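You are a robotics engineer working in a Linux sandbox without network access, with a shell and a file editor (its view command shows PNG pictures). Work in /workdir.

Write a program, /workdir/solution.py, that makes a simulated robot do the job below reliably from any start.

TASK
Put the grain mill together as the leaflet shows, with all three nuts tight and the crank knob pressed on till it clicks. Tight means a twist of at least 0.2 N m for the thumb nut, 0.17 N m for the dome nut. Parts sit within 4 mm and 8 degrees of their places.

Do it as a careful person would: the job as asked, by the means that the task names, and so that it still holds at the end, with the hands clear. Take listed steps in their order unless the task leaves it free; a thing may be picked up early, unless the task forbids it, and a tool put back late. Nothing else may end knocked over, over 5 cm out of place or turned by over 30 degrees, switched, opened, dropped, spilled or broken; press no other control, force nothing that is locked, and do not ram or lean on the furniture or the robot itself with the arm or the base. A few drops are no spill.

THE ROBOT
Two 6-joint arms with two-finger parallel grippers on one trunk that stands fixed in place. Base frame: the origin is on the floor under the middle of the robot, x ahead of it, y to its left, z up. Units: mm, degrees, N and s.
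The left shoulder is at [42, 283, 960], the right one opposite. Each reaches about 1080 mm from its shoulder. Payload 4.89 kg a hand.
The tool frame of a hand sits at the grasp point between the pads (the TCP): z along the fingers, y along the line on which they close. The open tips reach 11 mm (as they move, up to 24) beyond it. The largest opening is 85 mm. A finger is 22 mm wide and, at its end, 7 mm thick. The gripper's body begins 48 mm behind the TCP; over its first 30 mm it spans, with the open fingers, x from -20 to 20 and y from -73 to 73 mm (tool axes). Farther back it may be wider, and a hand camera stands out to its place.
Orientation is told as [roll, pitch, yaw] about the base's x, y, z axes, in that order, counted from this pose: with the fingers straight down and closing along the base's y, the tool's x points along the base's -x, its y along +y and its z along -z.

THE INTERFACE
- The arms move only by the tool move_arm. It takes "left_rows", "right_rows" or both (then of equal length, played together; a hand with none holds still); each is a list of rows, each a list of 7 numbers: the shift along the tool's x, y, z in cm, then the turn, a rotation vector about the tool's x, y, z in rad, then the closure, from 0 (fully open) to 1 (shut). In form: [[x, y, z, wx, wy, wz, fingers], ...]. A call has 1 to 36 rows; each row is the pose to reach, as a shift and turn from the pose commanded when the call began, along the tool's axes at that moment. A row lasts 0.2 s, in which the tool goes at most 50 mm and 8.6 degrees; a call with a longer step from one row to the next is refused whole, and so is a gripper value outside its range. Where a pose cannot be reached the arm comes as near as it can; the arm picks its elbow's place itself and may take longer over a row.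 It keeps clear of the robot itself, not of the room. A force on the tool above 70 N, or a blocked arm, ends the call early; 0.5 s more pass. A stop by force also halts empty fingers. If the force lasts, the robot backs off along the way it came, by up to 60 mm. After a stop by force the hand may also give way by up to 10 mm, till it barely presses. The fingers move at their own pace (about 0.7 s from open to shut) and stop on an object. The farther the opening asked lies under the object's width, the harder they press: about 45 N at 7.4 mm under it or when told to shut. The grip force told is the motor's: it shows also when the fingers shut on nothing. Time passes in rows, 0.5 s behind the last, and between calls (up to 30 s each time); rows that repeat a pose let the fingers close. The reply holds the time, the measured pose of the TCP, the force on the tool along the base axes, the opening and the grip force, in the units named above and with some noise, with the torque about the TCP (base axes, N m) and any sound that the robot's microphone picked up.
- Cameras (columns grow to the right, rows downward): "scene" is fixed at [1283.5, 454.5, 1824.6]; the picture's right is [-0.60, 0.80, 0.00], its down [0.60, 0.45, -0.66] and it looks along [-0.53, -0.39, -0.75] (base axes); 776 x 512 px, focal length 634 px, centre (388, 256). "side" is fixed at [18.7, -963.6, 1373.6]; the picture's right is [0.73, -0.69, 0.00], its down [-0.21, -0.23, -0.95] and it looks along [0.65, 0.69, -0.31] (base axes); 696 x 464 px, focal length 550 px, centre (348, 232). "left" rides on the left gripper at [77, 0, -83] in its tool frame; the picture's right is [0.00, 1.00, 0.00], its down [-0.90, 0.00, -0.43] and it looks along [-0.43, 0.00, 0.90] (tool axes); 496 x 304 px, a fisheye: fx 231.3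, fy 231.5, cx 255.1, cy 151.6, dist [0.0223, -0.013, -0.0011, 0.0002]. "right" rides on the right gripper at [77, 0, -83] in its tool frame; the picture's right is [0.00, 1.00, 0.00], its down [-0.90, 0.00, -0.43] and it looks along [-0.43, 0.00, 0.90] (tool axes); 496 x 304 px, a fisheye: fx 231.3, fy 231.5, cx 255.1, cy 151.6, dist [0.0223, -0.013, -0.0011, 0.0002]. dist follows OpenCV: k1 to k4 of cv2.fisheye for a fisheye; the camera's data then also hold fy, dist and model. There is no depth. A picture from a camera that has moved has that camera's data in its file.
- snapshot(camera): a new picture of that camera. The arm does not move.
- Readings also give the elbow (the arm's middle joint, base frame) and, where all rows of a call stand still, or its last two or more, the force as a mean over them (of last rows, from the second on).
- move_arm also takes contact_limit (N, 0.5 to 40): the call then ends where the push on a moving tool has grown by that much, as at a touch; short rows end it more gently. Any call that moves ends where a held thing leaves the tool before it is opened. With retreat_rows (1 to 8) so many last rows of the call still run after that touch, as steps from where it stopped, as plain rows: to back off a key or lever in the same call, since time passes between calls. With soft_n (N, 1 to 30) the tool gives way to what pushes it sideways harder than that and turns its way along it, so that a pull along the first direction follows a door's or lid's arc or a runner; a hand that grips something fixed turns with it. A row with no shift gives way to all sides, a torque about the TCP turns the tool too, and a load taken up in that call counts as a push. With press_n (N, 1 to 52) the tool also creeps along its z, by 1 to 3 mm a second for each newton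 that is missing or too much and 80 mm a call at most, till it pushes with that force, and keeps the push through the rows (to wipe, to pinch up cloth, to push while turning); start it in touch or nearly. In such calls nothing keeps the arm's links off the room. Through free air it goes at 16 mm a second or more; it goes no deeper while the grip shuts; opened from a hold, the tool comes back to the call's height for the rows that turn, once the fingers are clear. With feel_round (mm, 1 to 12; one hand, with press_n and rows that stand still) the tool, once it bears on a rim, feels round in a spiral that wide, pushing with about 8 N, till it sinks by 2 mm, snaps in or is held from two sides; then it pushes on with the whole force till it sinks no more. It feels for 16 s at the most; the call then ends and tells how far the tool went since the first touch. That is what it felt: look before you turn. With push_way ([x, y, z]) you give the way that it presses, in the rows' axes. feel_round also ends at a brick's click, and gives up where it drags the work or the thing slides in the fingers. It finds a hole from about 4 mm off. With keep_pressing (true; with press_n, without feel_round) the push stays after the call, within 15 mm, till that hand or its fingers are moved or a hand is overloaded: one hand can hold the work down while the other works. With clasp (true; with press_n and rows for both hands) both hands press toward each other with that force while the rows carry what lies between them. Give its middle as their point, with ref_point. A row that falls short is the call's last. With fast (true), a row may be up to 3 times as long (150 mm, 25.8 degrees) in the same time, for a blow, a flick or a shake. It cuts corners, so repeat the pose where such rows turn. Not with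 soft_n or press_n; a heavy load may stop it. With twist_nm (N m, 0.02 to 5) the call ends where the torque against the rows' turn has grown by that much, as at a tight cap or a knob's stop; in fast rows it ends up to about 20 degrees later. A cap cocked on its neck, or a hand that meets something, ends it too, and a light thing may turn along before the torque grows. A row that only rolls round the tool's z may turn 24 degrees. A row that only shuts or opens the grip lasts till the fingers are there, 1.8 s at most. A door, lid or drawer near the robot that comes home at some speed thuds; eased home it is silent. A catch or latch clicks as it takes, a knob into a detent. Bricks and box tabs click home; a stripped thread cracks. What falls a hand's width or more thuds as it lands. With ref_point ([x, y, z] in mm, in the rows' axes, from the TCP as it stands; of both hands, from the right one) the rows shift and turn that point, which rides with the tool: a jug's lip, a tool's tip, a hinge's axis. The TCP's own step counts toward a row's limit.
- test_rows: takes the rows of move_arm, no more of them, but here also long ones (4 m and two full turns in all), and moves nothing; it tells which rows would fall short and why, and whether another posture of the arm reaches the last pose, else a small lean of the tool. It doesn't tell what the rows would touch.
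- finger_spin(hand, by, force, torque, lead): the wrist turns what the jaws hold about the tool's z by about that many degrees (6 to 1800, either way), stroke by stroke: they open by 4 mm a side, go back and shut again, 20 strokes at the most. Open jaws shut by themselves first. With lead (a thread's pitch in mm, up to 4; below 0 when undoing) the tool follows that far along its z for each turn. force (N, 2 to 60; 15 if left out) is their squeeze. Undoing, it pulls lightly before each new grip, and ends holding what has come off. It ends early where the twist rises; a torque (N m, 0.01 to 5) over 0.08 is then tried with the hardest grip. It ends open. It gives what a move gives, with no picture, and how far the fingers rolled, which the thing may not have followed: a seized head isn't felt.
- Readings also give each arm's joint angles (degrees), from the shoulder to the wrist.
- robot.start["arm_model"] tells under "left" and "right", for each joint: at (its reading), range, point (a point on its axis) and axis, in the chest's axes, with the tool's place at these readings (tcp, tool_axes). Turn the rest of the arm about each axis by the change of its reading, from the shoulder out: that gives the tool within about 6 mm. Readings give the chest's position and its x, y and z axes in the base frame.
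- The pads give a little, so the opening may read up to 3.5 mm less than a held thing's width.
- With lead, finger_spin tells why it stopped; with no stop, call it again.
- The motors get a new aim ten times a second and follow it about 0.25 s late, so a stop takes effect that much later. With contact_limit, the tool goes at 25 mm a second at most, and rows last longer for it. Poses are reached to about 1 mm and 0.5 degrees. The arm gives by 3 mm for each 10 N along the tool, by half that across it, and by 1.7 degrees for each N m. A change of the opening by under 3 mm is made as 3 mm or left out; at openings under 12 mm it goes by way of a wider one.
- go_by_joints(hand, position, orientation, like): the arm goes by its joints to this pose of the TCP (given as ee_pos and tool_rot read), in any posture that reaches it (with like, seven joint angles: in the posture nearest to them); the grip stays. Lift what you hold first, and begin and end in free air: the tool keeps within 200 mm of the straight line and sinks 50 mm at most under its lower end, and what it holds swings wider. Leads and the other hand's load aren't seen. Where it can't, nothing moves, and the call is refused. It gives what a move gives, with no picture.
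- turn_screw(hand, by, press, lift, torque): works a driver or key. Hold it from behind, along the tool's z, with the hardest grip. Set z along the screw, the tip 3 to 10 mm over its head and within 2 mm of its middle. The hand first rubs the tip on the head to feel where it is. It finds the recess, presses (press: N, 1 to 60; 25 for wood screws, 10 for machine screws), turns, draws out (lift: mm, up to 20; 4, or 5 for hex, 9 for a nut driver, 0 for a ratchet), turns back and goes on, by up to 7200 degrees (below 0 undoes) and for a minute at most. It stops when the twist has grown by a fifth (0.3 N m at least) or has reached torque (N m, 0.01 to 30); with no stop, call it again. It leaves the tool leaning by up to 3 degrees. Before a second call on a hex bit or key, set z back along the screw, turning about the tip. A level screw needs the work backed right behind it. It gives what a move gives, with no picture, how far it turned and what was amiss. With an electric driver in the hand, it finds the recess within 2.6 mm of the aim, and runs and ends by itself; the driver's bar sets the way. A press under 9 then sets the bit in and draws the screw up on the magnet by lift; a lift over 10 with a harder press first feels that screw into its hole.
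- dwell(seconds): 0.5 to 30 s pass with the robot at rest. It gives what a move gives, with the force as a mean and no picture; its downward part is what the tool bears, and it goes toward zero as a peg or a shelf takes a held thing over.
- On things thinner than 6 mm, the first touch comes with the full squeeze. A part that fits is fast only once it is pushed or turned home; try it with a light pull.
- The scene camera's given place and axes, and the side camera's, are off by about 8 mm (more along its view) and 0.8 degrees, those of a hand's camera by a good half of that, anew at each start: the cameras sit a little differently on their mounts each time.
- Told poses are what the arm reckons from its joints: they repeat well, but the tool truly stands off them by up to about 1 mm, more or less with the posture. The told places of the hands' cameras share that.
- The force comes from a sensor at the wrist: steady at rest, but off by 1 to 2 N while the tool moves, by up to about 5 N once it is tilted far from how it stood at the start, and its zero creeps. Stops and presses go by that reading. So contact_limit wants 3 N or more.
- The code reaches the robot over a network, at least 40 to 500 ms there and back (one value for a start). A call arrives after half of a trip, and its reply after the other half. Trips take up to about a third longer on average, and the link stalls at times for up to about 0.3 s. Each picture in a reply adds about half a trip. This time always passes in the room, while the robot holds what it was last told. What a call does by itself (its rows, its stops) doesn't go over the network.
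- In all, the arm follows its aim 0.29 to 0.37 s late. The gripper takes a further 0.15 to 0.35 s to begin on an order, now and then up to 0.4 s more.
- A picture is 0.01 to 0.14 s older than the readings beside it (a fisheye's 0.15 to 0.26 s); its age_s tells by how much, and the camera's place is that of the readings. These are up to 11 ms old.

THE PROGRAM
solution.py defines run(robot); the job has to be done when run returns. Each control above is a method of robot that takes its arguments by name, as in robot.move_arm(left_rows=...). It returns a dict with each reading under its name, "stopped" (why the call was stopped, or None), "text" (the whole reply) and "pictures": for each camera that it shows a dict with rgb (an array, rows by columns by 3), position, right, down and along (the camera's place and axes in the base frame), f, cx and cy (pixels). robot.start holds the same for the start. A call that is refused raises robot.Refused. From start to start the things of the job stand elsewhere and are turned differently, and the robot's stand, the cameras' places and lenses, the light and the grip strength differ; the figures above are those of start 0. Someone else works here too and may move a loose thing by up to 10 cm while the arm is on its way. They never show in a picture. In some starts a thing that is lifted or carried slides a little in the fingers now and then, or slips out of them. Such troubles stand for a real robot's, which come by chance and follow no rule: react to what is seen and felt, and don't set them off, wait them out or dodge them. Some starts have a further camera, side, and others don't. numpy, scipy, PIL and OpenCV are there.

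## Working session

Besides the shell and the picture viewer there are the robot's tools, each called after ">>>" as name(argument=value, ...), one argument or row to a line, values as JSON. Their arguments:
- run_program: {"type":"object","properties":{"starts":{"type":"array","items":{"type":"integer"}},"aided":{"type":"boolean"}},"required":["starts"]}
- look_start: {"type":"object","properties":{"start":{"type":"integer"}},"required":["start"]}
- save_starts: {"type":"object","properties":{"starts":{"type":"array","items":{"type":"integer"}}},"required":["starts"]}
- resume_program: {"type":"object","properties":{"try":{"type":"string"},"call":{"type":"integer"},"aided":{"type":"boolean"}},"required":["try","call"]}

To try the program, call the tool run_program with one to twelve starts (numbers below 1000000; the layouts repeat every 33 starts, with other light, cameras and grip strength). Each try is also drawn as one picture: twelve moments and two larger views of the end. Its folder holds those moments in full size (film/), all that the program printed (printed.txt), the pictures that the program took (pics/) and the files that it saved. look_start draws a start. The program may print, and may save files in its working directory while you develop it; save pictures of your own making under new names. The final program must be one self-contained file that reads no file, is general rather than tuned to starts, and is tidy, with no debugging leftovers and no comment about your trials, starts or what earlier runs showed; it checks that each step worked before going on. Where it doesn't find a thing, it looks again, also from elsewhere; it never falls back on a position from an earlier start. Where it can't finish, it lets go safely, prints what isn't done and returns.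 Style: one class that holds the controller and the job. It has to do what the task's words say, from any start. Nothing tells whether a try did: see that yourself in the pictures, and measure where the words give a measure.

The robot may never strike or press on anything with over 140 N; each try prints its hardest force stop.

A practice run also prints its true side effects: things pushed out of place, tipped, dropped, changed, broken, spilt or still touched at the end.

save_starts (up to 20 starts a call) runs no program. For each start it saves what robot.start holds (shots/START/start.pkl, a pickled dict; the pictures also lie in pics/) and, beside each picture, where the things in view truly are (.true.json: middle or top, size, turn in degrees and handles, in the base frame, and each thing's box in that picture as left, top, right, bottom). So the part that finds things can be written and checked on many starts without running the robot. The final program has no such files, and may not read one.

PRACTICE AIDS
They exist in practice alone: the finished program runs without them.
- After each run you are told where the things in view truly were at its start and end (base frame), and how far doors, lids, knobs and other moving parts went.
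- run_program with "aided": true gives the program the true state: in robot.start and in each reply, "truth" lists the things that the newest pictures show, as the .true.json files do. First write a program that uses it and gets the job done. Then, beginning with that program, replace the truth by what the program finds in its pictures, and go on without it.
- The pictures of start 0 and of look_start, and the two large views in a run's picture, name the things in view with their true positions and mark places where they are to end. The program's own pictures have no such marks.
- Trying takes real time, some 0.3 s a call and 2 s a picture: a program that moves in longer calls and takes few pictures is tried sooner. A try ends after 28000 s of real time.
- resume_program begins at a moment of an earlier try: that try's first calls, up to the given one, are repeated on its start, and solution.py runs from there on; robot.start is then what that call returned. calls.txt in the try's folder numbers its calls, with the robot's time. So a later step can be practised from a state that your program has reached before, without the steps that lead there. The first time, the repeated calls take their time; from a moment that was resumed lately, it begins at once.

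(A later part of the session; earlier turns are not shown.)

```bash
cd /workdir; cat src/f_look.py
```

```text
    # ------------------------------------------------------------ looking

    def snapshot(self, hand):
        picture = self.robot.snapshot(camera=hand)["pictures"][hand]
        return new_view(picture, compose(told_eye(picture), inverse(self.told_mount[hand])), self.opening(hand))

    def look(self, hand):
        """Takes a view; what the hand holds is measured in it and then left out of it."""
        view, hold = develop(self.snapshot(hand), self.mount[hand]), self.held[hand]
        self.idle_force[hand] = self.force(hand)[2]
        if hold:
            self.gauge(hold, view, self.mount[hand])
            blank_out(view.clear, view, hold.part.shape, compose(view.tool, hold.pose))
            tips = seen_from(hold.pose, vec(-11, 0, 0, 11, 0, 0).reshape(2, 3) + tip_reach(hold.width) * UP)
            loose = hold.part.kind.height - tips[:, 2].min() < 3.5 or hold.by_wall and hold.score < 0.18
            if loose and len(hold.part.misses) < 3:
                hold.part.misses.append(compose(hold.origin, inverse(hold.pose))[1])
                raise Trouble(f"the {hold.part.name} has slid in the fingers")
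        return view

    def gauge(self, hold, view, mount):
        """Measures how a part lies in the fingers: as it was gripped, unless it has clearly slid, swung or drooped.

        One view tells little about distance, so the fits stay close to what they start from."""
        shape, sights, down = hold.part.shape, [(view, mount)], -view.tool[1][2]
        pads, sag = vec(0, 0, tip_reach(hold.width) - 11), unit(down * [1, 0, 1])
        hinge = unit(np.cross(point_of(hold.gripped, shape.centre) * [0, 1, 0], down) + 1e-9)
        changes = (product((0, 3, 6, 10), (0, -5, 5, -11, 11), (0, 2.5, 5, 7.5, 10)) if hold.by_wall
                   else product((0, 2, 4, 6, 8.5, 11, 14), (0, -7, 7, -14, 14, -22, 22), (0,)))
        fits, edges = [], edges_in_view(shape, hold.gripped, sights) + 1
        for slide, swing, droop in changes:
            start = compose((pads + slide * sag, turn(droop * hinge) @ rot_y(swing)), raised(hold.gripped, -pads[2]))
            pose = fit(shape, start, sights, SNUG)
            likely = (1 - (slide + abs(swing)) / 100) * min(1.15 * edges_in_view(shape, pose, sights) / edges, 1)
            fits.append(Record(pose=pose, score=likely * edge_score(shape, pose, sights)))
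        best = max(fits, key=lambda found: found.score)
        if best.score > (max(1.2 * fits[0].score, 0.22) if hold.by_wall else max(1.45 * fits[0].score, 0.32)):
            hold.gripped = best.pose
        else:
            best = fits[0]
        hold.pose, hold.score = best.pose, best.score

    def view_pose(self, hand, target, distance, earlier=(), without=(), toward=None):
        """A free pose near the present one that shows the target from a side not seen earlier, or from a given one."""
        spins, leans, extra = [a.ravel() for a in np.meshgrid(np.arange(-180, 180, 15), (0, -20, 20, -35), (0, 40, 90, 150))]
        matrices = rot_z(spins) @ rot_y(leans) @ DOWN
        sights = matrices @ SIGHT
        eyes = target - (distance + extra[:, None]) * sights
        poses = eyes - matrices @ EYE[0], matrices
        centres, radii = hand_balls(hand, poses, self.tool_balls(hand))
        reach = np.minimum(reach_margin(hand, poses), reach_margin(hand, raised(poses, 30)))
        free = (reach > 5) & (lift_needed(self.blocks(), centres, radii + 16) <= 0)
        line = target - sights[:, None] * np.arange(30, 200, 8)[:, None]
        screened = (gaps(self.blocks(without), line, 6) < 0).sum(1) > 1
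        rolls = arm_posture(hand, poses).roll - self.wrist(hand)
        cost = extra / 20 + abs(leans) / 15 + abs(rolls) / 45 + 8 * screened + np.maximum(40 - reach, 0) / 20
        for view in earlier:
            cost += np.maximum(35 - angle_between(sights, target - view.eye[0]), 0) / 4
        if toward is not None:
            cost += angle_between(sights, toward) / 2
        for k in np.argsort(cost + 1000 * ~free)[:40]:
            if free[k] and self.route(hand, (poses[0][k], matrices[k])):
                return poses[0][k], matrices[k]
        return None

    def inspect(self, hand, targets, distance, earlier=(), **options):
        """Takes a view of each target, every one from another side."""
        views = []
        self.park(OTHER[hand])
        for target in targets:
            pose = self.view_pose(hand, target, distance, [*earlier, *views][-3:], **options)
            if pose is not None:
                self.travel({hand: pose}, rest=3)
                views.append(self.look(hand))
        return views

    # ------------------------------------------------------------ finding things

    def scene(self, without=()):
        """What a loose thing may rest on, and what may hide it."""
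        def blocks_of(names):
            return [each for name in names if name not in without and self.parts[name].pose is not None
                    for each in part_blocks(self.parts[name].kind, self.parts[name].pose)]

        mill = ["body"] + [name for name in ("bed stone", "runner stone") if self.parts[name].seat is not None]
        fixed = [each for name, pose in self.fixtures.items() if "board" in name for each in part_blocks(FIXTURES[name], pose)]
        return Record(ground=np.array([COUNTER_BLOCK] + fixed + blocks_of(mill)),
                      screens=np.array([COUNTER_BLOCK] + blocks_of(["body", "tray", "casing", "hopper"])))

    def find(self, name, spots, views):
        """The pose of the one thing of this name round the spots."""
        fits = search(LOOKS[name], spots, views, self.scene([name]))
        if not fits or fits[0].score < 0.15:
            raise Trouble(f"the {name} was not found")
        return fits[0].pose

    def identify(self, names, zone, views, strictness=1.0):
        """Finds loose parts in a zone, the surest first, as each one found makes the rest easier."""
        for least in (0.42, 0.32, 0):
            missing = [self.parts[name] for name in names if self.parts[name].pose is None]
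            if not missing:
                return
            scene, fits = self.scene(), {}
            known = np.array([COUNTER_BLOCK] + [each for part in self.parts.values() if part.pose is not None
                                                for each in part_blocks(part.kind, part.pose)])
            for part in missing:
                if id(part.look) not in fits:
                    found = search(part.look, sweep(part.look, zone, views, scene, 5), views, scene)
                    fits[id(part.look)] = [each for each in found if gaps(known, each.centre, 0) > 1]
            for name, found in assign({part.name: fits[id(part.look)] for part in missing}).items():
                part = self.parts[name]
                if found.score > max(least, strictness * part.look.least):
                    part.pose = found.pose
                    account_for(views, part.shape, part.pose)

    def survey(self):
        """Flies both cameras over the work place, which also shows how they sit on the hands."""
        taken = {hand: [] for hand in SIDE}
        for stop in SURVEY:
            goals = {hand: (vec(x, y, SURVEY_HEIGHT), rot_z(yaw) @ DOWN) for hand, (x, y, yaw) in stop.items()}
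            if self.mount:
                self.travel(goals, rest=3)
            else:
                self.glide(goals, 42, rest=3)
            for hand in SIDE:
                taken[hand].append(self.snapshot(hand))
        self.mount = self.mount or {hand: calibrate(taken[hand]) for hand in SIDE}
        return [develop(view, self.mount[hand]) for hand in SIDE for view in taken[hand]]

    def take_stock(self):
        """Finds the body, the boards, what stands round them, and the parts."""
        views = self.survey()
        self.body.pose = self.find("body", sweep(LOOKS["body"], WORK_PLACE, views, self.scene(), 3), views)
        beside = self.body.pose[0][:2] + [[-80, -310], [80, -150]]
        board = self.find("small board", sweep(LOOKS["small board"], beside, views, self.scene(), 3), views)
        for name, fixture in FIXTURES.items():
            self.fixtures[name] = self.find(name, [board[0] + fixture.place + SHAPES[name].centre], views)
        self.parts["spindle"].pose = self.spindle_in_block(views)
        self.sort_out(views)

    def spindle_in_block(self, views):
        board = self.fixtures["long board"]
        return self.find("spindle", [point_of(board, (60, -55, 96))], views)[0], board[1]

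    def sort_out(self, views):
        """Finds the parts whose places are not known, on and round the two boards."""
        small, long = self.fixtures["small board"], self.fixtures["long board"]
        self.discount(views)
        self.identify(BIG_PARTS, long[0][:2] + [[-130, -280], [130, 300]], views)
        zone = small[0][:2] + [[-130, -190], [150, 170]]
        self.identify(LONG_PARTS, zone, views)
        if any(self.parts[name].pose is None for name in LONG_PARTS + SMALL_PARTS):
            near = self.inspect("right", carried(small, vec(-60, 10, 18, -60, -70, 18, 80, -70, 18, 80, 10, 18).reshape(4, 3)), 190)
            self.discount(near)
            self.identify(LONG_PARTS + SMALL_PARTS, zone, views + near)

    def discount(self, views):
        """Leaves what is known out of the search in these views."""
        for name in ("sponge", "leaflet"):
            account_for(views, SHAPES[name], self.fixtures[name])
        for part in self.parts.values():
            if part.pose is not None:
                account_for(views, part.shape, part.pose)

    def hunt(self, part, attempt):
        """Looks for a part that is not where it was: round its last place and the mill's foot, then everywhere."""
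        part.pose, part.look = None, FALLEN_LOOKS.get(part.name, part.look)
        if part.lost_at is not None and attempt < 2:
            ring = np.append(part.lost_at[:2], MAT + 15) + circle(60 + 60 * attempt, 0, 3 + 2 * attempt)
            outward = (ring - self.body.pose[0]) * [1, 1, 0]
            ring += unit(outward) * np.maximum(135 - np.linalg.norm(outward, axis=1, keepdims=True), 0)
            views = self.inspect(nearer_hand(part.lost_at), ring, 240 + 30 * attempt, part.views)
            self.discount(views)
            self.identify([part.name], np.array([ring.min(0) - 85, ring.max(0) + 85])[:, :2], views, 0.75)
            return
        for name in BIG_PARTS + LONG_PARTS + SMALL_PARTS:
            if self.parts[name].seat is None:
                self.parts[name].pose = None
        views = self.survey()
        self.sort_out(views)
        self.identify([part.name], self.fixtures["small board"][0][:2] + [[-130, -280], [300, 950]], views, 0.85)

    def confirm(self, part, hand):
        """Measures a loose part from two sides, or four if in doubt how it lies; tells whether it is where it was."""
        centre, scene, views = point_of(part.pose, part.shape.centre), self.scene([part.name]), []
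        for _ in range(2):
            views += self.inspect(hand, [centre] * 2, 125 + 0.8 * part.shape.size, views or part.views, without=[part.name])
            fits = search(part.look, [centre], views, scene, part.look.reach + 8, 30 if part.shape.size < 50 else 6)
            if not fits or fits[0].score < 0.7 * part.look.least or not in_doubt(fits, part.kind.reversible):
                break
        part.views = views
        if not fits or fits[0].score < part.look.least:
            return False
        for other in self.parts.values():
            kinds = {PART_KINDS[part.name], PART_KINDS[other.name]}
            alike = kinds in LOOKALIKES or len(kinds) == 2 and fits[0].score < 0.3 and {part.name, other.name} <= set(SMALL_PARTS)
            if alike and other.seat is None and self.mixed_up(part, fits[0], other):
                return False
        part.pose = self.keyed(part, fits[0].pose)
        return True

    def mixed_up(self, part, found, other):
        """Whether what was found for a part is rather another one that looks alike; if so, the two trade places."""
        rival = search(other.look, [found.centre], part.views, self.scene([part.name]))[0]
        if rival.score < 1.3 * found.score:
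            return False
        if other.pose is not None:
            spot, scene = point_of(other.pose, other.shape.centre), self.scene([other.name])
            views = self.inspect(nearer_hand(spot), [spot] * 2, 125 + 0.8 * other.shape.size, without=[other.name])
            mine, theirs = (max([0.2] + [fit.score for fit in search(each.look, [spot], views, scene)]) for each in (part, other))
            if rival.score * mine < found.score * theirs:
                return False
            part.pose = other.pose
        other.pose = rival.pose
        return True

    def keyed(self, part, pose):
        """The spindle's squares are too small to see; they lie as the block holds them."""
        return (pose[0], self.fixtures["long board"][1]) if part.name == "spindle" else pose

    def locate(self, part, hand=None):
        """Makes sure of a loose part's pose, searching for it where it has gone."""
        if part.pose is not None:
            if self.confirm(part, hand or nearer_hand(part.pose[0])):
                return
            part.lost_at = part.pose[0]
        for attempt in range(3):
            self.hunt(part, attempt)
            if part.pose is not None and self.confirm(part, nearer_hand(part.pose[0])):
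                return
        part.pose = None
        raise Trouble(f"the {part.name} was not found")

    # ------------------------------------------------------------ measuring the mill

    def set_mill(self, pose):
        self.body.pose = pose
        for part in self.parts.values():
            if part.seat is not None:
                part.pose = compose(pose, part.seat)

    def in_mill(self, part, pose, focus=None):
        """The shape of a part at a pose, with the rest of the mill round it."""
        return amid(part.shape, [(other.shape, compose(inverse(pose), other.pose)) for other in self.parts.values()
                                 if other is not part and (other is self.body or other.seat is not None)], focus)

    def measure(self, part, views, slack, focus=None, spread=3, start=None):
        """Fits a part of the mill among the others; gives its pose and how well it shows there."""
        start = start or part.pose
        shape, sights = self.in_mill(part, part.pose if part is self.body else start, focus), sights_of(views)
        pose = fit(shape, start, sights, slack, spreads=(spread, 2.5, 2, 1.5, 1, 1))
        return Record(pose=pose, score=edge_score(shape, pose, sights))

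    def measure_mill(self, views, shifts=((0, 0),), reach=18, spin=10):
        """Fits the mill where it was; where that is not borne out, scans for it so far round places shifted so."""
        def worth(found):
            return found.score * min(edges_in_view(shape, found.pose, sights) / 80, 1)

        shape, sights = self.in_mill(self.body, self.body.pose), sights_of(views)
        last = placed(*self.body.pose[0][:2], COUNTER, yaw_of(self.body.pose[1]))
        if edges_in_view(shape, last, sights) < 40 and not self.mill_lost:
            return
        found = self.measure(self.body, views, (1.5, 1.5, 0.02, 0.01, 0.01, 1), start=last)
        if views and found.score < 0.62:
            turns = last[1] @ yaws(5, spin + 1, -spin)
            hits = [hit for shift in shifts for hit in scan(shape, last[0] + (*shift, 0), turns, [COUNTER], sights, reach)[:3]]
            starts = [last] + [pose for _, pose in sorted(hits, key=lambda hit: -hit[0])[:4]]
            other = max((self.measure(self.body, views, (4, 4, 0.02, 0.01, 0.01, 3), None, spread, start)
                         for start in starts for spread in (3, 6)), key=worth)
            found = other if worth(other) > max(1.22 * found.score, 0.36) else found
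        self.mill_lost = found.score < 0.27
        if self.mill_lost:
            raise Trouble("the mill is not where it was")
        self.set_mill(found.pose)

    def find_mill_again(self):
        last = self.body.pose[0]
        views = self.inspect(nearer_hand(last), last + circle(60, 75, 3), 330)
        self.measure_mill(views, list(product((-80, 0, 80), repeat=2)), 42, 40)

    def measure_seat(self, step, views):
        """The pose of a step's seat, going by what shows round its mouth, and how well that shows."""
        self.measure_mill(views)
        if step.on == "crank":
            self.measure_spin(self.parts["crank"], views, range(-12, 13, 6))
        found = self.measure(self.parts[step.on], views, FIRM, (step.mouth, step.around))
        return Record(pose=compose(found.pose, step.seat), score=found.score)

    def measure_spin(self, part, views, spins, focus=None):
        """Finds how a part is turned about the spindle, trying these turns from how it was."""
        fits = [self.measure(part, views, (1, 1, 0.5, 0.3, 0.3, 5), focus, 4, compose(part.pose, placed(yaw=spin)))
                for spin in spins]
        best = max(fits, key=lambda found: found.score * (0.3 + paint_score(part.shape, found.pose, sights_of(views))))
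        self.seat(part, placed(*part.seat[0], yaw_of(self.body.pose[1].T @ best.pose[1])))

    def seat(self, part, seat):
        """Counts a part as sitting so in the mill's frame."""
        part.seat, part.pose = seat, compose(self.body.pose, seat)

    def look_at(self, part, count=2, earlier=()):
        """Views of a part of the mill, with the mill measured anew."""
        top = point_of(part.pose, part.shape.centre * [1, 1, 2])
        views = self.inspect(self.nearest_hand(top), [top] * count, 115 + 0.6 * part.shape.size, earlier, without=[part.name])
        self.measure_mill(views)
        return views

    def nearest_hand(self, point):
        return min(SIDE, key=lambda hand: np.linalg.norm(self.aim[hand][0] - point))

    def check_seat(self, part):
        """Makes sure by sight that a part sits in its seat; gives the views and the pose seen in them."""
        views = []
        for again in (False, True):
            views += self.look_at(part, earlier=views)
            fits = [self.measure(part, views, (2.5, 2.5, 2.5, 4, 4, 3), start=raised(part.pose, lift))
                    for lift in ((0, 4, 8, 14, 21) if again else (0,))]
            found = max(fits, key=lambda found: found.score)
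            shift, matrix = compose(inverse(part.pose), found.pose)
            if found.score > 0.3 and np.linalg.norm(shift / STEPS[part.name].slop) < 1 and slant(matrix) < 7:
                return views, found.pose
        part.seat, part.perched = None, found.score > 0.3
        part.pose, part.lost_at = found.pose if part.perched else None, part.pose[0]
        raise Trouble(f"the {part.name} is not in its seat")

    def find_front(self):
        """The body looks the same from both sides when seen from above, so its faces are looked at."""
        sides = sorted((compose(self.body.pose, placed(yaw=yaw)) for yaw in (0, 180)), key=lambda pose: -pose[1][:, 1] @ (1, 0.3, 0))
        for count, pose in enumerate(sides * 2):
            face = point_of(pose, (0, -75, 45))
            views = self.inspect(nearer_hand(face - 100 * pose[1][:, 1]), [face], 230, toward=pose[1][:, 1] - UP)
            if views and angle_between(-pose[1][:, 1], views[0].eye[0] - face) < 58:
                self.set_mill(pose)
                self.measure_mill(views)
                signs = front_signs(views[0], self.body.pose)
                if signs and (signs[0] == signs[1] or count > 1):
                    self.set_mill(compose(self.body.pose, placed(yaw=0 if signs[0] else 180)))
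                    return
        raise Trouble("the body's opening was not seen")
```

```bash
cd /workdir; cat src/g_handle.py
```

```text
    # ------------------------------------------------------------ taking and setting down

    def still_there(self, plan):
        """Looks at a part from just over its grip and corrects the plan; tells whether the part shows where it was."""
        part = plan.part
        before, after = sights_of(part.views), sights_of([self.look(plan.hand)])
        scene = self.scene([part.name])
        pose = self.keyed(part, refit(part.look, part.pose, before + after, scene).pose)
        if edge_score(part.shape, pose, after) < 0.4 * edge_score(part.shape, pose, before):
            return False
        afloat = hover_height(part.shape, pose, scene.ground)
        pose = raised(pose, -afloat * (abs(afloat) < 2))
        plan.start, part.pose = compose(compose(pose, inverse(part.pose)), plan.start), pose
        return True

    def reach_for(self, part, planner):
        """Brings an open hand over a part that is still where it was seen; gives the plan for the grip, if there is one."""
        doubted, perched, part.perched = None, part.perched, False
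        for _ in range(4):
            plan = part.pose is not None and planner(part)
            if not perched:
                self.locate(part, plan and plan.hand)
                plan = planner(part)
            if not plan:
                return None
            self.park(OTHER[plan.hand])
            self.closure[plan.hand] = closure_for(plan.grip.width + plan.play)
            self.travel({plan.hand: backed_off(compose(plan.start, plan.grip.pose), 40)}, rest=3)
            if perched or self.still_there(plan) or doubted is not None and np.linalg.norm(doubted - part.pose[0]) < 3:
                return plan
            doubted = part.pose[0]
        raise Trouble(f"the {part.name} does not stay in its place")

    def grasp(self, plan):
        """Goes down onto a part from over its grip and takes it up."""
        part, hand, take = plan.part, plan.hand, compose(plan.start, plan.grip.pose)
        self.glide({hand: take}, 5, contact_limit=8)
        if self.miss(hand, take) < 4:
            self.set_jaws([hand], 0)
        if self.miss(hand, take) > 4 or not -3.5 < self.opening(hand) - plan.grip.width < 2:
            part.misses.append(take[1])
            raise Trouble(f"the grip on the {part.name} missed")
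        planned, part.views = inverse(plan.grip.pose), []
        pose = compose(inverse(self.pose(hand)), plan.start)[0] * [1, 0, 1] + planned[0] * [0, 1, 0], planned[1]
        self.held[hand] = Record(part=part, pose=pose, gripped=pose, width=self.opening(hand), drop=plan.grip.drop,
                                 origin=plan.start, by_wall=abs(point_of(pose, part.shape.centre)[1]) > 20)
        self.shift(hand, 36 * UP, 8, rest=3 * self.held[hand].by_wall)
        if self.held[hand].by_wall:
            self.look(hand)

    def make_room(self, part):
        """Moves a part that cannot be taken straight to its seat, or else what is next to it; tells whether it could."""
        loose = [other for other in self.parts.values() if other.seat is None and other.pose is not None
                 and other.name not in ("body", "spindle") and np.linalg.norm(other.pose[0] - part.pose[0]) < 110]
        for other in sorted(loose, key=lambda other: np.linalg.norm(other.pose[0] - part.pose[0])):
            plan = self.plan_move(other) and self.reach_for(other, self.plan_move)
            if plan:
                self.grasp(plan)
                self.held[plan.hand].origin = plan.goal
                self.let_go(plan.hand)
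                other.misses = []
                return True
        return False

    def pick(self, part):
        """Takes a part up, so that it can go into its seat; gives the hand that holds it.

        Where no room can be made, the fingers are let come nearer to what stands round it."""
        self.leeway = 0
        for _ in range(7):
            plan = self.reach_for(part, self.plan_step)
            if plan:
                self.grasp(plan)
                return plan.hand
            if not self.make_room(part):
                self.leeway = min(self.leeway + 2, 6)
        raise Trouble(f"there is no room to grip the {part.name}")

    def holding_at(self, hand, pose, height=0.0):
        """The tool pose that holds the part so high over a pose."""
        return raised(compose(pose, inverse(self.held[hand].pose)), height)

    def descend(self, hand, goal, gates, lowest):
        """Lets the held part down over a goal till it touches, slowly at the gates; tells how high it then is."""
        heights = np.arange(self.held_pose(hand)[0][2] - goal[0][2], lowest - 1, -1.0)
        if len(heights) > 1:
            slow = (abs(heights[1:, None] - gates).min(1) < 4) | (heights[1:] < lowest + 10)
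            positions, matrix = self.holding_at(hand, goal, heights)
            way = positions, np.array([matrix] * len(heights)), np.where(slow, 1.3, 5)
            self.play(self.paced({hand: way}, 1), contact_limit=5)
        return self.held_pose(hand)[0][2] - goal[0][2]

    def release(self, hand):
        hold, pose = self.held[hand], self.held_pose(hand)
        self.held[hand], hold.part.pose = None, pose
        self.set_jaws([hand], max(hold.width + 9, 14))

    def let_go(self, hand):
        """Puts what a hand holds back where it was taken, or takes the fingers off what they grip."""
        hold = self.held[hand]
        if hold:
            self.travel({hand: self.holding_at(hand, hold.origin, 36)})
            self.descend(hand, hold.origin, vec(30, 12), -4)
            self.release(hand)
        elif self.closure[hand] == 1 and self.opening(hand) > 2:
            self.set_jaws([hand], self.opening(hand) + 9)

    # ------------------------------------------------------------ putting parts in

    def best_spin(self, hand, step):
        """How to turn the held part in its seat, so that the hand has room and reach."""
        hold = self.held[hand]
        kind = hold.part.kind
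        puts = self.holding_at(hand, spun([self.seat_of(step)], kind.fits), hold.drop)
        score = self.rate(hand, puts, (hold.width, hold.width + 8), self.blocks(), step.rise + 2)
        score -= abs(arm_posture(hand, puts).roll - self.wrist(hand)) / 120
        if score.max() == -np.inf:
            raise Trouble(f"the {step.name} cannot be put in from this grip")
        return kind.fits[score.argmax()]

    def peer_past(self, hand, step, goal):
        """Looks at a seat with the held part drawn aside, from over everything that the mill could put in the way."""
        over, balls = self.holding_at(hand, goal, step.gates.max()), self.held[hand].part.kind.balls
        away = unit(over[1][:, 0] * [-1, -1, 0])
        aside = over[0] + away * (20 + (balls[:, 3] - balls[:, :3] @ goal[1].T @ away).max()), over[1]
        centres, radii = hand_balls(hand, aside, self.tool_balls(hand))
        least = max(lift_needed(self.blocks(), centres, radii + 12), 0)
        for lift in (max(COUNTER + 205 - (centres[:, 2] - radii).min(), least), least):
            if self.route(hand, raised(aside, lift)):
                self.travel({hand: raised(aside, lift)}, rest=3)
                return [self.look(hand)]
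        return []

    def aim_at_seat(self, hand, step):
        """Brings the held part over its seat and measures both; gives the pose that it is to take."""
        spin = placed(yaw=self.best_spin(hand, step))
        views = self.peer_past(hand, step, compose(self.seat_of(step), spin))
        seat = self.measure_seat(step, views)
        if seat.score < 0.2:
            views += self.inspect(hand, [point_of(self.parts[step.on].pose, step.mouth)], 230, views)
            seat = self.measure_seat(step, views)
        self.travel({hand: self.holding_at(hand, compose(seat.pose, spin), step.rise)}, rest=3)
        goal = compose(self.measure_seat(step, views + [self.look(hand)]).pose, spin)
        self.settle(hand, self.holding_at(hand, goal, step.rise))
        return goal

    def wiggle(self, hand):
        """Twists the held part to and fro under a light push, till its square drops in."""
        start = self.held_pose(hand)
        for first, last in ((0, 48), (48, -48), (-48, 0)):
            now = self.held_pose(hand)[0], start[1]
            angles = np.linspace(first, last, abs(last - first) // 4 + 1)[1:]
            self.bear_along(hand, 3, self.holding_at(hand, spun([now], angles)))
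            if start[0][2] - self.held_pose(hand)[0][2] > 3:
                return

    def circle_in(self, hand):
        """Slides the held part round in widening circles under a light push, till it sinks."""
        top = self.pose(hand)[0][2]
        for radius in (1.6, 2.5, 3.4, 4.3):
            position, matrix = self.aim[hand]
            ring = position + np.vstack([circle(radius, 0, int(8 * radius)), np.zeros((2, 3))])
            self.bear_along(hand, 3.5, (ring, np.array([matrix] * len(ring))))
            if top - self.pose(hand)[0][2] > 2.2:
                return

    def is_caught(self, hand, shake):
        """Tells whether the held nut sits on its thread, which keeps it from going sideways."""
        middle, places = self.aim[hand], []
        for across in (shake, -shake, 0):
            goal = middle[0] + across * unit(vec(1, 1, 0)) + 0.8 * UP, middle[1]
            self.glide({hand: goal}, 3, rest=2)
            self.aim[hand] = goal
            places.append(self.pose(hand)[0][:2])
        return np.linalg.norm(places[0] - places[1]) < 2 * shake - 2

    def work_in(self, hand, step, goal):
        """Lowers the held part into its seat, feeling for the way where it catches; tells whether it got there.

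        The spindle can slide far in the fingers unseen, so where it stops inside its hole, it may well be home."""
        drop, last, stuck = self.held[hand].drop, step.gates.min(), np.inf
        for _ in range(len(step.gates) + 2):
            height = self.descend(hand, goal, step.gates, drop - 1 if drop else -6)
            jammed = height > stuck - 1.5
            if step.name in THREADS:
                if height < last + 2 and self.is_caught(hand, THREADS[step.name].shake):
                    return True
            elif height < last - (2 if jammed else 3.5):
                if height > drop + 4:
                    self.press(hand, 7, 8)
                return self.held_pose(hand)[0][2] - goal[0][2] < drop + 12
            inside = step.keyed and height < step.gates.max() - 4
            if jammed:
                return inside and step.name == "spindle"
            stuck = height
            if inside:
                self.wiggle(hand)
            else:
                self.circle_in(hand)
            position, matrix = self.held_pose(hand)
            goal = np.append(position[:2], goal[0][2]), rot_z(yaw_of(matrix))
        return False

    def put_in(self, name):
        """Takes a part and sets it in its seat."""
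        step, part = STEPS[name], self.parts[name]
        hand = self.pick(part)
        for _ in range(3):
            goal = self.aim_at_seat(hand, step)
            if self.work_in(hand, step, goal):
                if self.held[hand].drop:
                    self.shift(hand, 1.2 * UP)
                self.release(hand)
                seat = compose(inverse(self.body.pose), self.seat_of(step))
                self.seat(part, placed(*seat[0], yaw_of(self.body.pose[1].T @ part.pose[1])))
                return
            self.glide({hand: raised(self.aim[hand], goal[0][2] + step.rise - self.held_pose(hand)[0][2])}, 8)
        raise Trouble(f"the {name} does not go into its seat")

    # ------------------------------------------------------------ moving the mill

    @staticmethod
    def spare_reach(pose):
        """How much reach upright hands have to spare over the nuts and the knob of a mill that stands so."""
        spots = carried(pose, np.array([[POST, 0, 248], [-POST, 0, 248], [0, 0, 290], [PIN, 0, 305]]))
        return np.max([reach_margin(hand, (spots, np.broadcast_to(DOWN, spots.shape + (3,)))) for hand in SIDE], 0).min(-1)

    def site_score(self, sites):
        """Rates places for the body, as far as there is a lack of reach over its nuts or of room round it."""
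        outline = carried(sites, self.body.kind.balls[self.body.kind.balls[:, 2] == 0, :3])
        small = [each for name in LONG_PARTS + SMALL_PARTS if self.parts[name].pose is not None
                 for each in part_blocks(self.parts[name].kind, self.parts[name].pose)]
        room, elbow_room = (block_offsets(blocks, outline)[0].min((-2, -1), initial=99)
                            for blocks in (self.blocks(without=["body"])[1:], np.reshape(small, (-1, 8))))
        return Record(reach=self.spare_reach(sites), room=room, elbow_room=elbow_room)

    def best_site(self):
        """A free place between the boards where the nuts are in reach and the opening faces the robot."""
        board = self.fixtures["small board"][0]
        places = np.array([(board[0] + x, board[1] + y, COUNTER) for x in range(-65, 40, 5) for y in range(190, 280, 5)])
        site = self.site_score((places, np.broadcast_to(rot_z(-90), (len(places), 3, 3))))
        score = (1.5 * np.minimum(site.reach, 14) + 3 * np.minimum(site.room, 9) + np.minimum(site.room, 20) / 2
                 + np.minimum(site.elbow_room, 58) - np.linalg.norm(places - self.body.pose[0], axis=1) / 10)
        return places[score.argmax()], rot_z(-90)

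    def hang_mill(self, pose):
        """Looks whether the body has slid or swung in the two hands, and if so brings it back into this pose."""
        views, best = [self.look(hand) for hand in SIDE], None
        for slide, swing, tilt in product((0, 5, 10, 15), (0, -4, 4, -8, 8, -13, 13), (0, -4, 4, -8, 8)):
            start = compose(compose(pose, ((POST_GRIP - slide) * UP, turn((swing, tilt, 0)))), placed(0, 0, -POST_GRIP))
            found = self.measure(self.body, views, (6, 6, 6, 5, 5, 3), None, 6, start)
            best = found if not best or found.score > best.score else best
            if best.score > 0.52:
                break
        if best.score > 0.4 and np.linalg.norm(best.pose[0] - pose[0]) > 4:
            change = compose(pose, inverse(best.pose))
            self.glide({hand: compose(change, self.aim[hand]) for hand in SIDE}, 5)

    def carry_mill(self, goal):
        """Lifts the body by its two posts, a hand on each, and sets it down a quarter turn at most from how it was."""
        start = self.body.pose
        share, spin = np.linspace(0, 1, 12), wrap(yaw_of(goal[1]) - yaw_of(start[1]))
        way = start[0] + np.outer(share, (goal[0] - start[0]) * [1, 1, 0]), start[1] @ rot_z(spin * share)
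        balls, end = self.body.kind.balls, (way[0][-1], way[1][-1])
        lift = np.clip(lift_needed(self.blocks(without=["body"])[1:], carried(way, balls[:, :3]), balls[:, 3]).max(), 0, 60) + 10
        posts, grips, backs = {}, {}, {}
        for hand, side in SIDE.items():
            matrix = rot_z(180 + 115 * side) @ rot_y(-40) @ DOWN
            posts[hand] = carried(way, vec(side * POST * np.sign(way[1][6, 1, 0]), 0, POST_GRIP)[None])[:, 0]
            grips[hand] = posts[hand][0] - matrix[:, 2] * (tip_reach(8) - 12), matrix
            backs[hand] = 15 * UP - 40 * matrix[:, 2]
            self.closure[hand] = closure_for(32)
        self.travel({hand: (place + backs[hand], matrix) for hand, (place, matrix) in grips.items()})
        if not self.glide(grips, 5, contact_limit=8):
            self.set_jaws(SIDE, 0)
        if all(abs(self.opening(hand) - 8) < 3 for hand in SIDE):
            self.glide({hand: raised(self.aim[hand], lift) for hand in SIDE}, 8, rest=3)
            self.hang_mill(raised(start, lift))
            self.play(self.paced({hand: (place + posts[hand] - posts[hand][0], np.array([matrix] * len(share)), 8)
                                  for hand, (place, matrix) in self.aim.items()}, 3))
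            self.hang_mill(raised(end, lift))
            self.glide({hand: raised(self.aim[hand], -lift - 2) for hand in SIDE}, 2.5)
            self.set_mill(end)
        self.set_jaws(SIDE, 32)
        self.glide({hand: (self.aim[hand][0] + backs[hand], self.aim[hand][1]) for hand in SIDE})

    def site_mill(self):
        """Turns and moves the body where its nuts would be out of reach, its opening faces away or it crowds the parts."""
        level = True
        for moves in range(5):
            spin, site = wrap(-90 - yaw_of(self.body.pose[1])), self.site_score(self.body.pose)
            if level and abs(spin) < 30 and site.reach > 4 and (moves or site.elbow_room > 45):
                return
            goal = self.best_site()
            self.carry_mill(goal if abs(spin) < 105 else (goal[0], self.body.pose[1] @ rot_z(90 * np.sign(spin))))
            level = slant(self.measure(self.body, self.look_at(self.body), (3, 3, 3, 3, 3, 2), spread=5).pose[1]) < 2
        raise Trouble("the body could not be brought into reach")
```

```bash
cd /workdir; cat src/e_motion.py
```

```text
class Trouble(Exception):
    """A step did not work out."""


class MillJob:
    """Controls the arms and works through the leaflet."""

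    def __init__(self, robot):
        self.robot = robot
        self.state = robot.start
        self.closure = {hand: closure_for(self.opening(hand)) for hand in SIDE}
        self.aim = {hand: self.pose(hand) for hand in SIDE}
        self.aim_age = {hand: 1 for hand in SIDE}
        self.held = {hand: None for hand in SIDE}
        self.trail = {hand: [] for hand in SIDE}
        self.idle_force = {hand: 0.0 for hand in SIDE}
        self.told_mount = {hand: compose(inverse(self.pose(hand)), told_eye(robot.start["pictures"][hand])) for hand in SIDE}
        self.mount = {}
        self.parts = {name: Record(name=name, kind=KINDS[kind], look=LOOKS[kind], shape=SHAPES[kind], pose=None, seat=None,
                                   lost_at=None, perched=False, views=[], misses=[]) for name, kind in PART_KINDS.items()}
        self.body = self.parts["body"]
        self.fixtures = {}
        self.mill_lost = False
        self.leeway = 0
        self.undone = []

    # ------------------------------------------------------------ readings and moves

    def command(self, control, **arguments):
        """Makes a call and tells why it was stopped; a held part that is gone is trouble."""
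        self.state = getattr(self.robot, control)(**arguments)
        for hand, hold in self.held.items():
            if hold and self.opening(hand) < hold.width - min(hold.width / 2, 9):
                hold.part.pose, hold.part.lost_at = None, self.held_pose(hand)[0]
                self.held[hand] = None
                for each in SIDE:
                    self.track_aim(each)
                raise Trouble(f"the {hold.part.name} slipped out of the fingers")
        return self.state["stopped"]

    def pose(self, hand):
        angles = self.state[hand + "_tool_rot"]
        return vec(*self.state[hand + "_ee_pos"]), Rotation.from_euler("xyz", angles, degrees=True).as_matrix() @ DOWN

    def opening(self, hand):
        return self.state[hand + "_opening"]

    def force(self, hand):
        return vec(*self.state[hand + "_force"])

    def wrist(self, hand):
        return arm_posture(hand, self.aim[hand]).roll

    def held_pose(self, hand):
        return compose(self.pose(hand), self.held[hand].pose)

    def track_aim(self, hand, aim=None):
        """Keeps the pose that a hand is told to hold, from which its next rows count.

        The joints stick a little, so the readings scatter round that pose and are averaged into it."""
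        position, matrix = self.pose(hand)
        if aim is None or self.miss(hand, aim) > 3:
            self.aim[hand], self.aim_age[hand] = (position, matrix), 1
            return False
        self.aim_age[hand] = min(self.aim_age[hand] + 1, 5)
        gain = 1 / self.aim_age[hand]
        self.aim[hand] = aim[0] + gain * (position - aim[0]), aim[1] @ turn(gain * turn_of(aim[1].T @ matrix))
        return True

    def play(self, paths, **options):
        """Sends each hand along its stack of poses, a row for each; tells why it was stopped."""
        done, total = 0, len(next(iter(paths.values()))[0])
        while done < total:
            rows = {}
            for hand, (positions, matrices) in paths.items():
                shift, matrix = compose(inverse(self.aim[hand]), (positions[done:done + 36], matrices[done:done + 36]))
                rows[hand] = np.column_stack([shift / 10, np.radians(turn_of(matrix)),
                                              np.full(len(shift), self.closure[hand])])
            if any(np.linalg.norm(row[0, :3]) > 4.95 or np.linalg.norm(row[0, 3:6]) > 0.149 for row in rows.values()):
                return "fell short"
            wide = np.max([np.linalg.norm(row[:, 3:6], axis=1) for row in rows.values()], axis=0) > 2.9
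            count = int(wide.argmax()) if wide.any() else len(wide)
            stopped = self.command("move_arm", **{hand + "_rows": row[:count].tolist() for hand, row in rows.items()},
                                   **options)
            done += count
            for hand, (positions, matrices) in paths.items():
                last = done - 1
                if stopped:
                    last = np.linalg.norm(positions - self.pose(hand)[0], axis=1).argmin()
                    way = unit(positions[-1] - self.aim[hand][0])
                    self.track_aim(hand, (positions[last] + way * (way @ (self.pose(hand)[0] - positions[last])),
                                          matrices[last]))
                else:
                    self.track_aim(hand, (positions[last], matrices[last]))
            if stopped:
                return stopped
        return None

    @staticmethod
    def paced(ways, rest):
        """Turns ways (positions, matrices, mm per row) into rows that start and end gently."""
        clocks = {}
        for hand, (positions, matrices, pace) in ways.items():
            angles = np.linalg.norm(turn_of(np.swapaxes(matrices[:-1], 1, 2) @ matrices[1:]), axis=1)
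            costs = np.maximum(np.linalg.norm(np.diff(positions, axis=0), axis=1) / pace, angles / 7.5)
            clocks[hand] = np.append(0, np.cumsum(costs + 1e-6))
        longest = max(clock[-1] for clock in clocks.values())
        if longest < 1:
            speeds = [1] + [0] * rest
        else:
            speeds = [0.5] + [1] * int(np.ceil(longest - 1.2)) + [0.5, 0.2] + [0] * rest
        share = np.cumsum(speeds) / np.sum(speeds)
        paths = {}
        for hand, (positions, matrices, _) in ways.items():
            place = np.interp(share * clocks[hand][-1], clocks[hand], np.arange(len(positions)))
            index = np.minimum(place.astype(int), len(positions) - 2)
            part = (place - index)[:, None]
            step = turn_of(np.swapaxes(matrices[index], 1, 2) @ matrices[index + 1])
            paths[hand] = (positions[index] + part * (positions[index + 1] - positions[index]),
                           matrices[index] @ turn(part * step))
        return paths

    def glide(self, goals, pace=25.0, rest=1, **options):
        """Moves the hands on straight lines, at pace mm per row."""
        ways = {hand: (np.array([self.aim[hand][0], goal[0]]), np.array([self.aim[hand][1], goal[1]]), pace)
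                for hand, goal in goals.items()}
        return self.play(self.paced(ways, rest), **options)

    def shift(self, hand, by, pace=25.0, **options):
        position, matrix = self.aim[hand]
        return self.glide({hand: (position + by, matrix)}, pace, **options)

    def miss(self, hand, goal):
        position, matrix = self.pose(hand)
        return np.linalg.norm(position - goal[0]) + np.linalg.norm(turn_of(matrix.T @ goal[1]))

    def settle(self, hand, goal):
        """Takes out what a long move leaves between a hand and its goal."""
        if self.miss(hand, goal) > 1.4:
            self.glide({hand: goal}, 10)

    def set_jaws(self, hands, opening):
        self.closure.update({hand: closure_for(opening) for hand in hands})
        self.command("move_arm", **{hand + "_rows": [[0] * 6 + [self.closure[hand]]] * 2 for hand in hands})

    def roll(self, hand, angle, step, pitch=0.0, **options):
        """Rolls the tool about its z, by step degrees a row, following a thread of this pitch."""
        angles = np.linspace(0, angle, int(abs(angle) / step) + 2)[1:]
        rows = [[0, 0, pitch * each / 3600, 0, 0, np.radians(each), self.closure[hand]] for each in angles]
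        stopped = self.command("move_arm", **{hand + "_rows": rows}, **options)
        self.track_aim(hand)
        return stopped

    def press(self, hand, force, rows, **options):
        """Pushes straight down with a steady force."""
        self.bear_along(hand, force, (np.array([self.aim[hand][0]] * rows), np.array([self.aim[hand][1]] * rows)), **options)

    def bear_along(self, hand, force, poses, **options):
        """Follows level poses while pushing straight down; the wrist's sensor reads some force in free air, too."""
        self.play({hand: poses}, press_n=float(np.clip(force + self.idle_force[hand], 1, 52)),
                  push_way=(-self.aim[hand][1].T @ UP).tolist(), **options)
        self.aim[hand] = raised(self.aim[hand], self.pose(hand)[0][2] - self.aim[hand][0][2])

    # ------------------------------------------------------------ free travel

    def blocks(self, without=()):
        """Everything that stands in the hands' way."""
        held = [hold.part.name for hold in self.held.values() if hold]
        blocks = [COUNTER_BLOCK] + [each for name, pose in self.fixtures.items() for each in part_blocks(FIXTURES[name], pose)]
        for part in self.parts.values():
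            if part.pose is not None and part.name not in held and part.name not in without:
                blocks += part_blocks(part.kind, part.pose)
        return np.array(blocks)

    def tool_balls(self, hand):
        """The gripper as it is now, and what it holds."""
        hold = self.held[hand]
        balls = gripper_balls(np.clip(self.opening(hand), 0, FULL_OPENING))
        if hold:
            return np.vstack([balls, np.column_stack([carried(hold.pose, hold.part.kind.balls[:, :3]),
                                                      hold.part.kind.balls[:, 3]])])
        return np.vstack([balls, gripper_balls(FULL_OPENING * (1 - self.closure[hand]))])

    def leg(self, hand, start, goal):
        """A way from pose to pose over everything between, upright at both ends; None if out of reach."""
        (yaw, tilt), (end_yaw, end_tilt) = split_turn(start[1] @ DOWN), split_turn(goal[1] @ DOWN)
        blocks, balls = self.blocks(), self.tool_balls(hand)
        length = np.linalg.norm((goal[0] - start[0])[:2])
        for spin in sorted(wrap(end_yaw - yaw) + vec(0, 360, -360), key=abs):
            effort = length + 2 * abs(spin) + 2 * np.linalg.norm(end_tilt - tilt)
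            share = np.linspace(0, 1, int(effort / 10) + 2)
            matrices = turn(tilt + np.outer(share, end_tilt - tilt)) @ rot_z(yaw + share * spin) @ DOWN
            positions = start[0] + np.outer(share, goal[0] - start[0])
            roll = arm_posture(hand, (positions, matrices)).roll
            if abs(np.diff(roll)).max() > 90:
                continue
            centres, radii = hand_balls(hand, (positions, matrices), balls)
            for margin in (28, 18, 10, 5):
                heights = positions[:, 2] + np.maximum(lift_needed(blocks, centres, radii + margin), 0)
                heights = (heights - effort * abs(share[:, None] - share)).max(1)
                heights = np.minimum(np.maximum.accumulate(heights), np.maximum.accumulate(heights[::-1])[::-1])
                way = np.column_stack([positions[:, :2], heights])
                if reach_margin(hand, (way, matrices)).min() > min(reach_margin(hand, start), 0) - 3:
                    pace = np.concatenate([[22], np.full(len(share) - 1, 42 if margin > 15 else 20), [22]])
                    return np.vstack([start[0], way, goal[0]]), np.concatenate([[start[1]], matrices, [goal[1]]]), pace
        return None

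    def route(self, hand, goal):
        """A way to the goal: direct, or else by a pose that the hand came from or by a neutral one."""
        way = self.leg(hand, self.aim[hand], goal)
        for via in [*self.trail[hand][:-3:-1], (vec(520, 120 * SIDE[hand], 1200), DOWN)]:
            first = way is None and self.leg(hand, self.aim[hand], via)
            second = first and self.leg(hand, via, goal)
            if second:
                way = [np.concatenate([a, b[skip:]]) for a, b, skip in zip(first, second, (1, 1, 0))]
        return way

    def travel(self, goals, rest=1):
        """Brings the hands to their goals through free air."""
        for _ in range(3):
            ways = {hand: self.route(hand, goal) for hand, goal in goals.items()}
            if any(way is None for way in ways.values()):
                raise Trouble("no free way to a pose")
            for hand in goals:
                self.trail[hand].append(self.aim[hand])
            stopped = self.play(self.paced(ways, rest))
            if stopped and stopped != "fell short" and "left the tool" not in stopped:
                raise Trouble("stopped on the way: " + stopped)
            if all(self.miss(hand, goal) < 9 for hand, goal in goals.items()):
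                return
        raise Trouble("a pose was not reached")

    def park(self, hand):
        if self.miss(hand, PARKED[hand]) > 30:
            self.travel({hand: PARKED[hand]}, rest=0)

    # ------------------------------------------------------------ planning grips

    def room(self, hand, poses, openings, blocks):
        """Least distance between the gripper and the blocks; the tips may come 4 mm nearer."""
        balls = [gripper_balls(opening) for opening in openings]
        for ball in balls:
            ball[:12, 3] -= 4
        centres, radii = hand_balls(hand, poses, np.vstack(balls))
        blocks = blocks[block_offsets(blocks, poses[0].mean(0))[0] < 330]
        return np.concatenate([gaps(blocks, centres[k:k + 64], radii).min(-1) for k in range(0, len(centres), 64)])

    def rate(self, hand, poses, openings, blocks, rise, allowed=True, leeway=0):
        """Scores tool poses by the room round the gripper and the reach up to rise over them."""
        reach = np.minimum(reach_margin(hand, poses), reach_margin(hand, raised(poses, rise)))
        score = np.full(len(reach), -np.inf)
        fine = (reach > 0) & (abs(poses[1][:, 2, 1]) < 0.45) & (poses[1][:, 2, 2] < 0.1) & allowed
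        if fine.any():
            room = self.room(hand, (poses[0][fine], poses[1][fine]), openings, blocks) + leeway
            score[fine] = np.where(room > 2, 7 - 60 / np.clip(room, 1, 12) - 120 / np.minimum(reach[fine] + 10, 60), -np.inf)
        return score

    def seat_of(self, step):
        return compose(self.parts[step.on].pose, step.seat)

    def plan_grip(self, part, goals, rise, grips):
        """The best hand, grip and goal to take a part from where it lies, coming in from rise over the goal."""
        kind, best = part.kind, None
        blocks = self.blocks(without=[part.name])
        pose = levelled(part.pose) if kind.round else part.pose
        starts = spun([pose, compose(pose, (kind.height * UP, DOWN))] if kind.reversible else [pose], kind.spins)
        for grip, hand, play in product(sorted(grips, key=lambda grip: grip.cost), SIDE, (kind.play, 7)):
            cost = grip.cost + (kind.play - play) / 2
            if best and best.score > -cost:
                continue
            takes, puts = compose(starts, grip.pose), compose(raised(goals, grip.drop), grip.pose)
            take = self.rate(hand, takes, (grip.width, grip.width + play), blocks, 50, leeway=self.leeway) - strain(takes[1])
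            if take.max() == -np.inf:
                continue
            for matrix in part.misses:
                take -= 15 * (np.einsum("nij,ij->n", takes[1], matrix) > 2.8)
            put = self.rate(hand, puts, (grip.width, grip.width + 8), blocks, rise)
            roll = arm_posture(hand, takes).roll[:, None], arm_posture(hand, puts).roll
            score = take[:, None] + put - cost - (abs(roll[0] - roll[1]) + abs(roll[0]) / 2) / 120
            i, j = np.unravel_index(score.argmax(), score.shape)
            if score[i, j] > (best.score if best else -np.inf):
                best = Record(part=part, score=score[i, j], hand=hand, grip=grip, play=play,
                              start=(starts[0][i], starts[1][i]), goal=(goals[0][j], goals[1][j]))
        return best

    def plan_step(self, part):
        step = STEPS[part.name]
        return self.plan_grip(part, spun([self.seat_of(step)], part.kind.fits), step.rise + 2, part.kind.grips)

    def free_places(self, part):
        """A few flat places near a part with much room round them."""
        board, blocks = self.fixtures["small board"][0], self.blocks(without=[part.name])
        spots = board + np.stack(np.meshgrid(np.arange(-70, 41, 10), np.arange(-240, 800, 10), [0]), -1).reshape(-1, 3)
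        ring = spots[:, None] + circle(min(part.shape.size / 2 + 12, 45), 0, 8)
        floors = np.where(block_offsets(blocks, ring)[0] < 0, blocks[:, -1], 0).max(-1)
        spots[:, 2] = floors.max(1)
        room = np.where(blocks[:, -1] > spots[:, 2:] + 0.1, block_offsets(blocks, spots)[0], 99).min(1) - part.shape.size / 2
        fine = (spots[:, 2] < MAT + 2) & (np.ptp(floors, axis=1) < 1) & (room > 12)
        score = np.where(fine, np.minimum(room, 45) - np.linalg.norm(spots - part.pose[0], axis=1) / 25, -np.inf)
        places = []
        while len(places) < 3 and score.max() > -np.inf:
            places.append(spots[score.argmax()])
            score[np.linalg.norm(spots - places[-1], axis=1) < 90] = -np.inf
        return places

    def plan_move(self, part):
        """A grip that takes a part to a free place, upright or else lying, from where it can go to its seat."""
        kind, places, step = part.kind, self.free_places(part), STEPS[part.name]
        due = step.on == "body" or self.parts[step.on].seat is not None
        attitudes = [([np.eye(3)], kind.spins)] if kind.round else [(yaws(30), [0])]
        if kind.round and kind.spare_grips:
            attitudes.append((yaws(45, 271, 90) @ rot_y(90), (0, 180)))
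        for matrices, spins in attitudes:
            goals = [(place + resting_offset(part.shape, matrix), matrix) for place in places for matrix in matrices]
            goals = [goal for goal in goals if not due or self.plan_step(Record(**{**vars(part), "pose": goal}))]
            plan = goals and self.plan_grip(part, spun(goals, spins), 40, [*kind.grips, *kind.spare_grips])
            if plan:
                return plan
        return None
```

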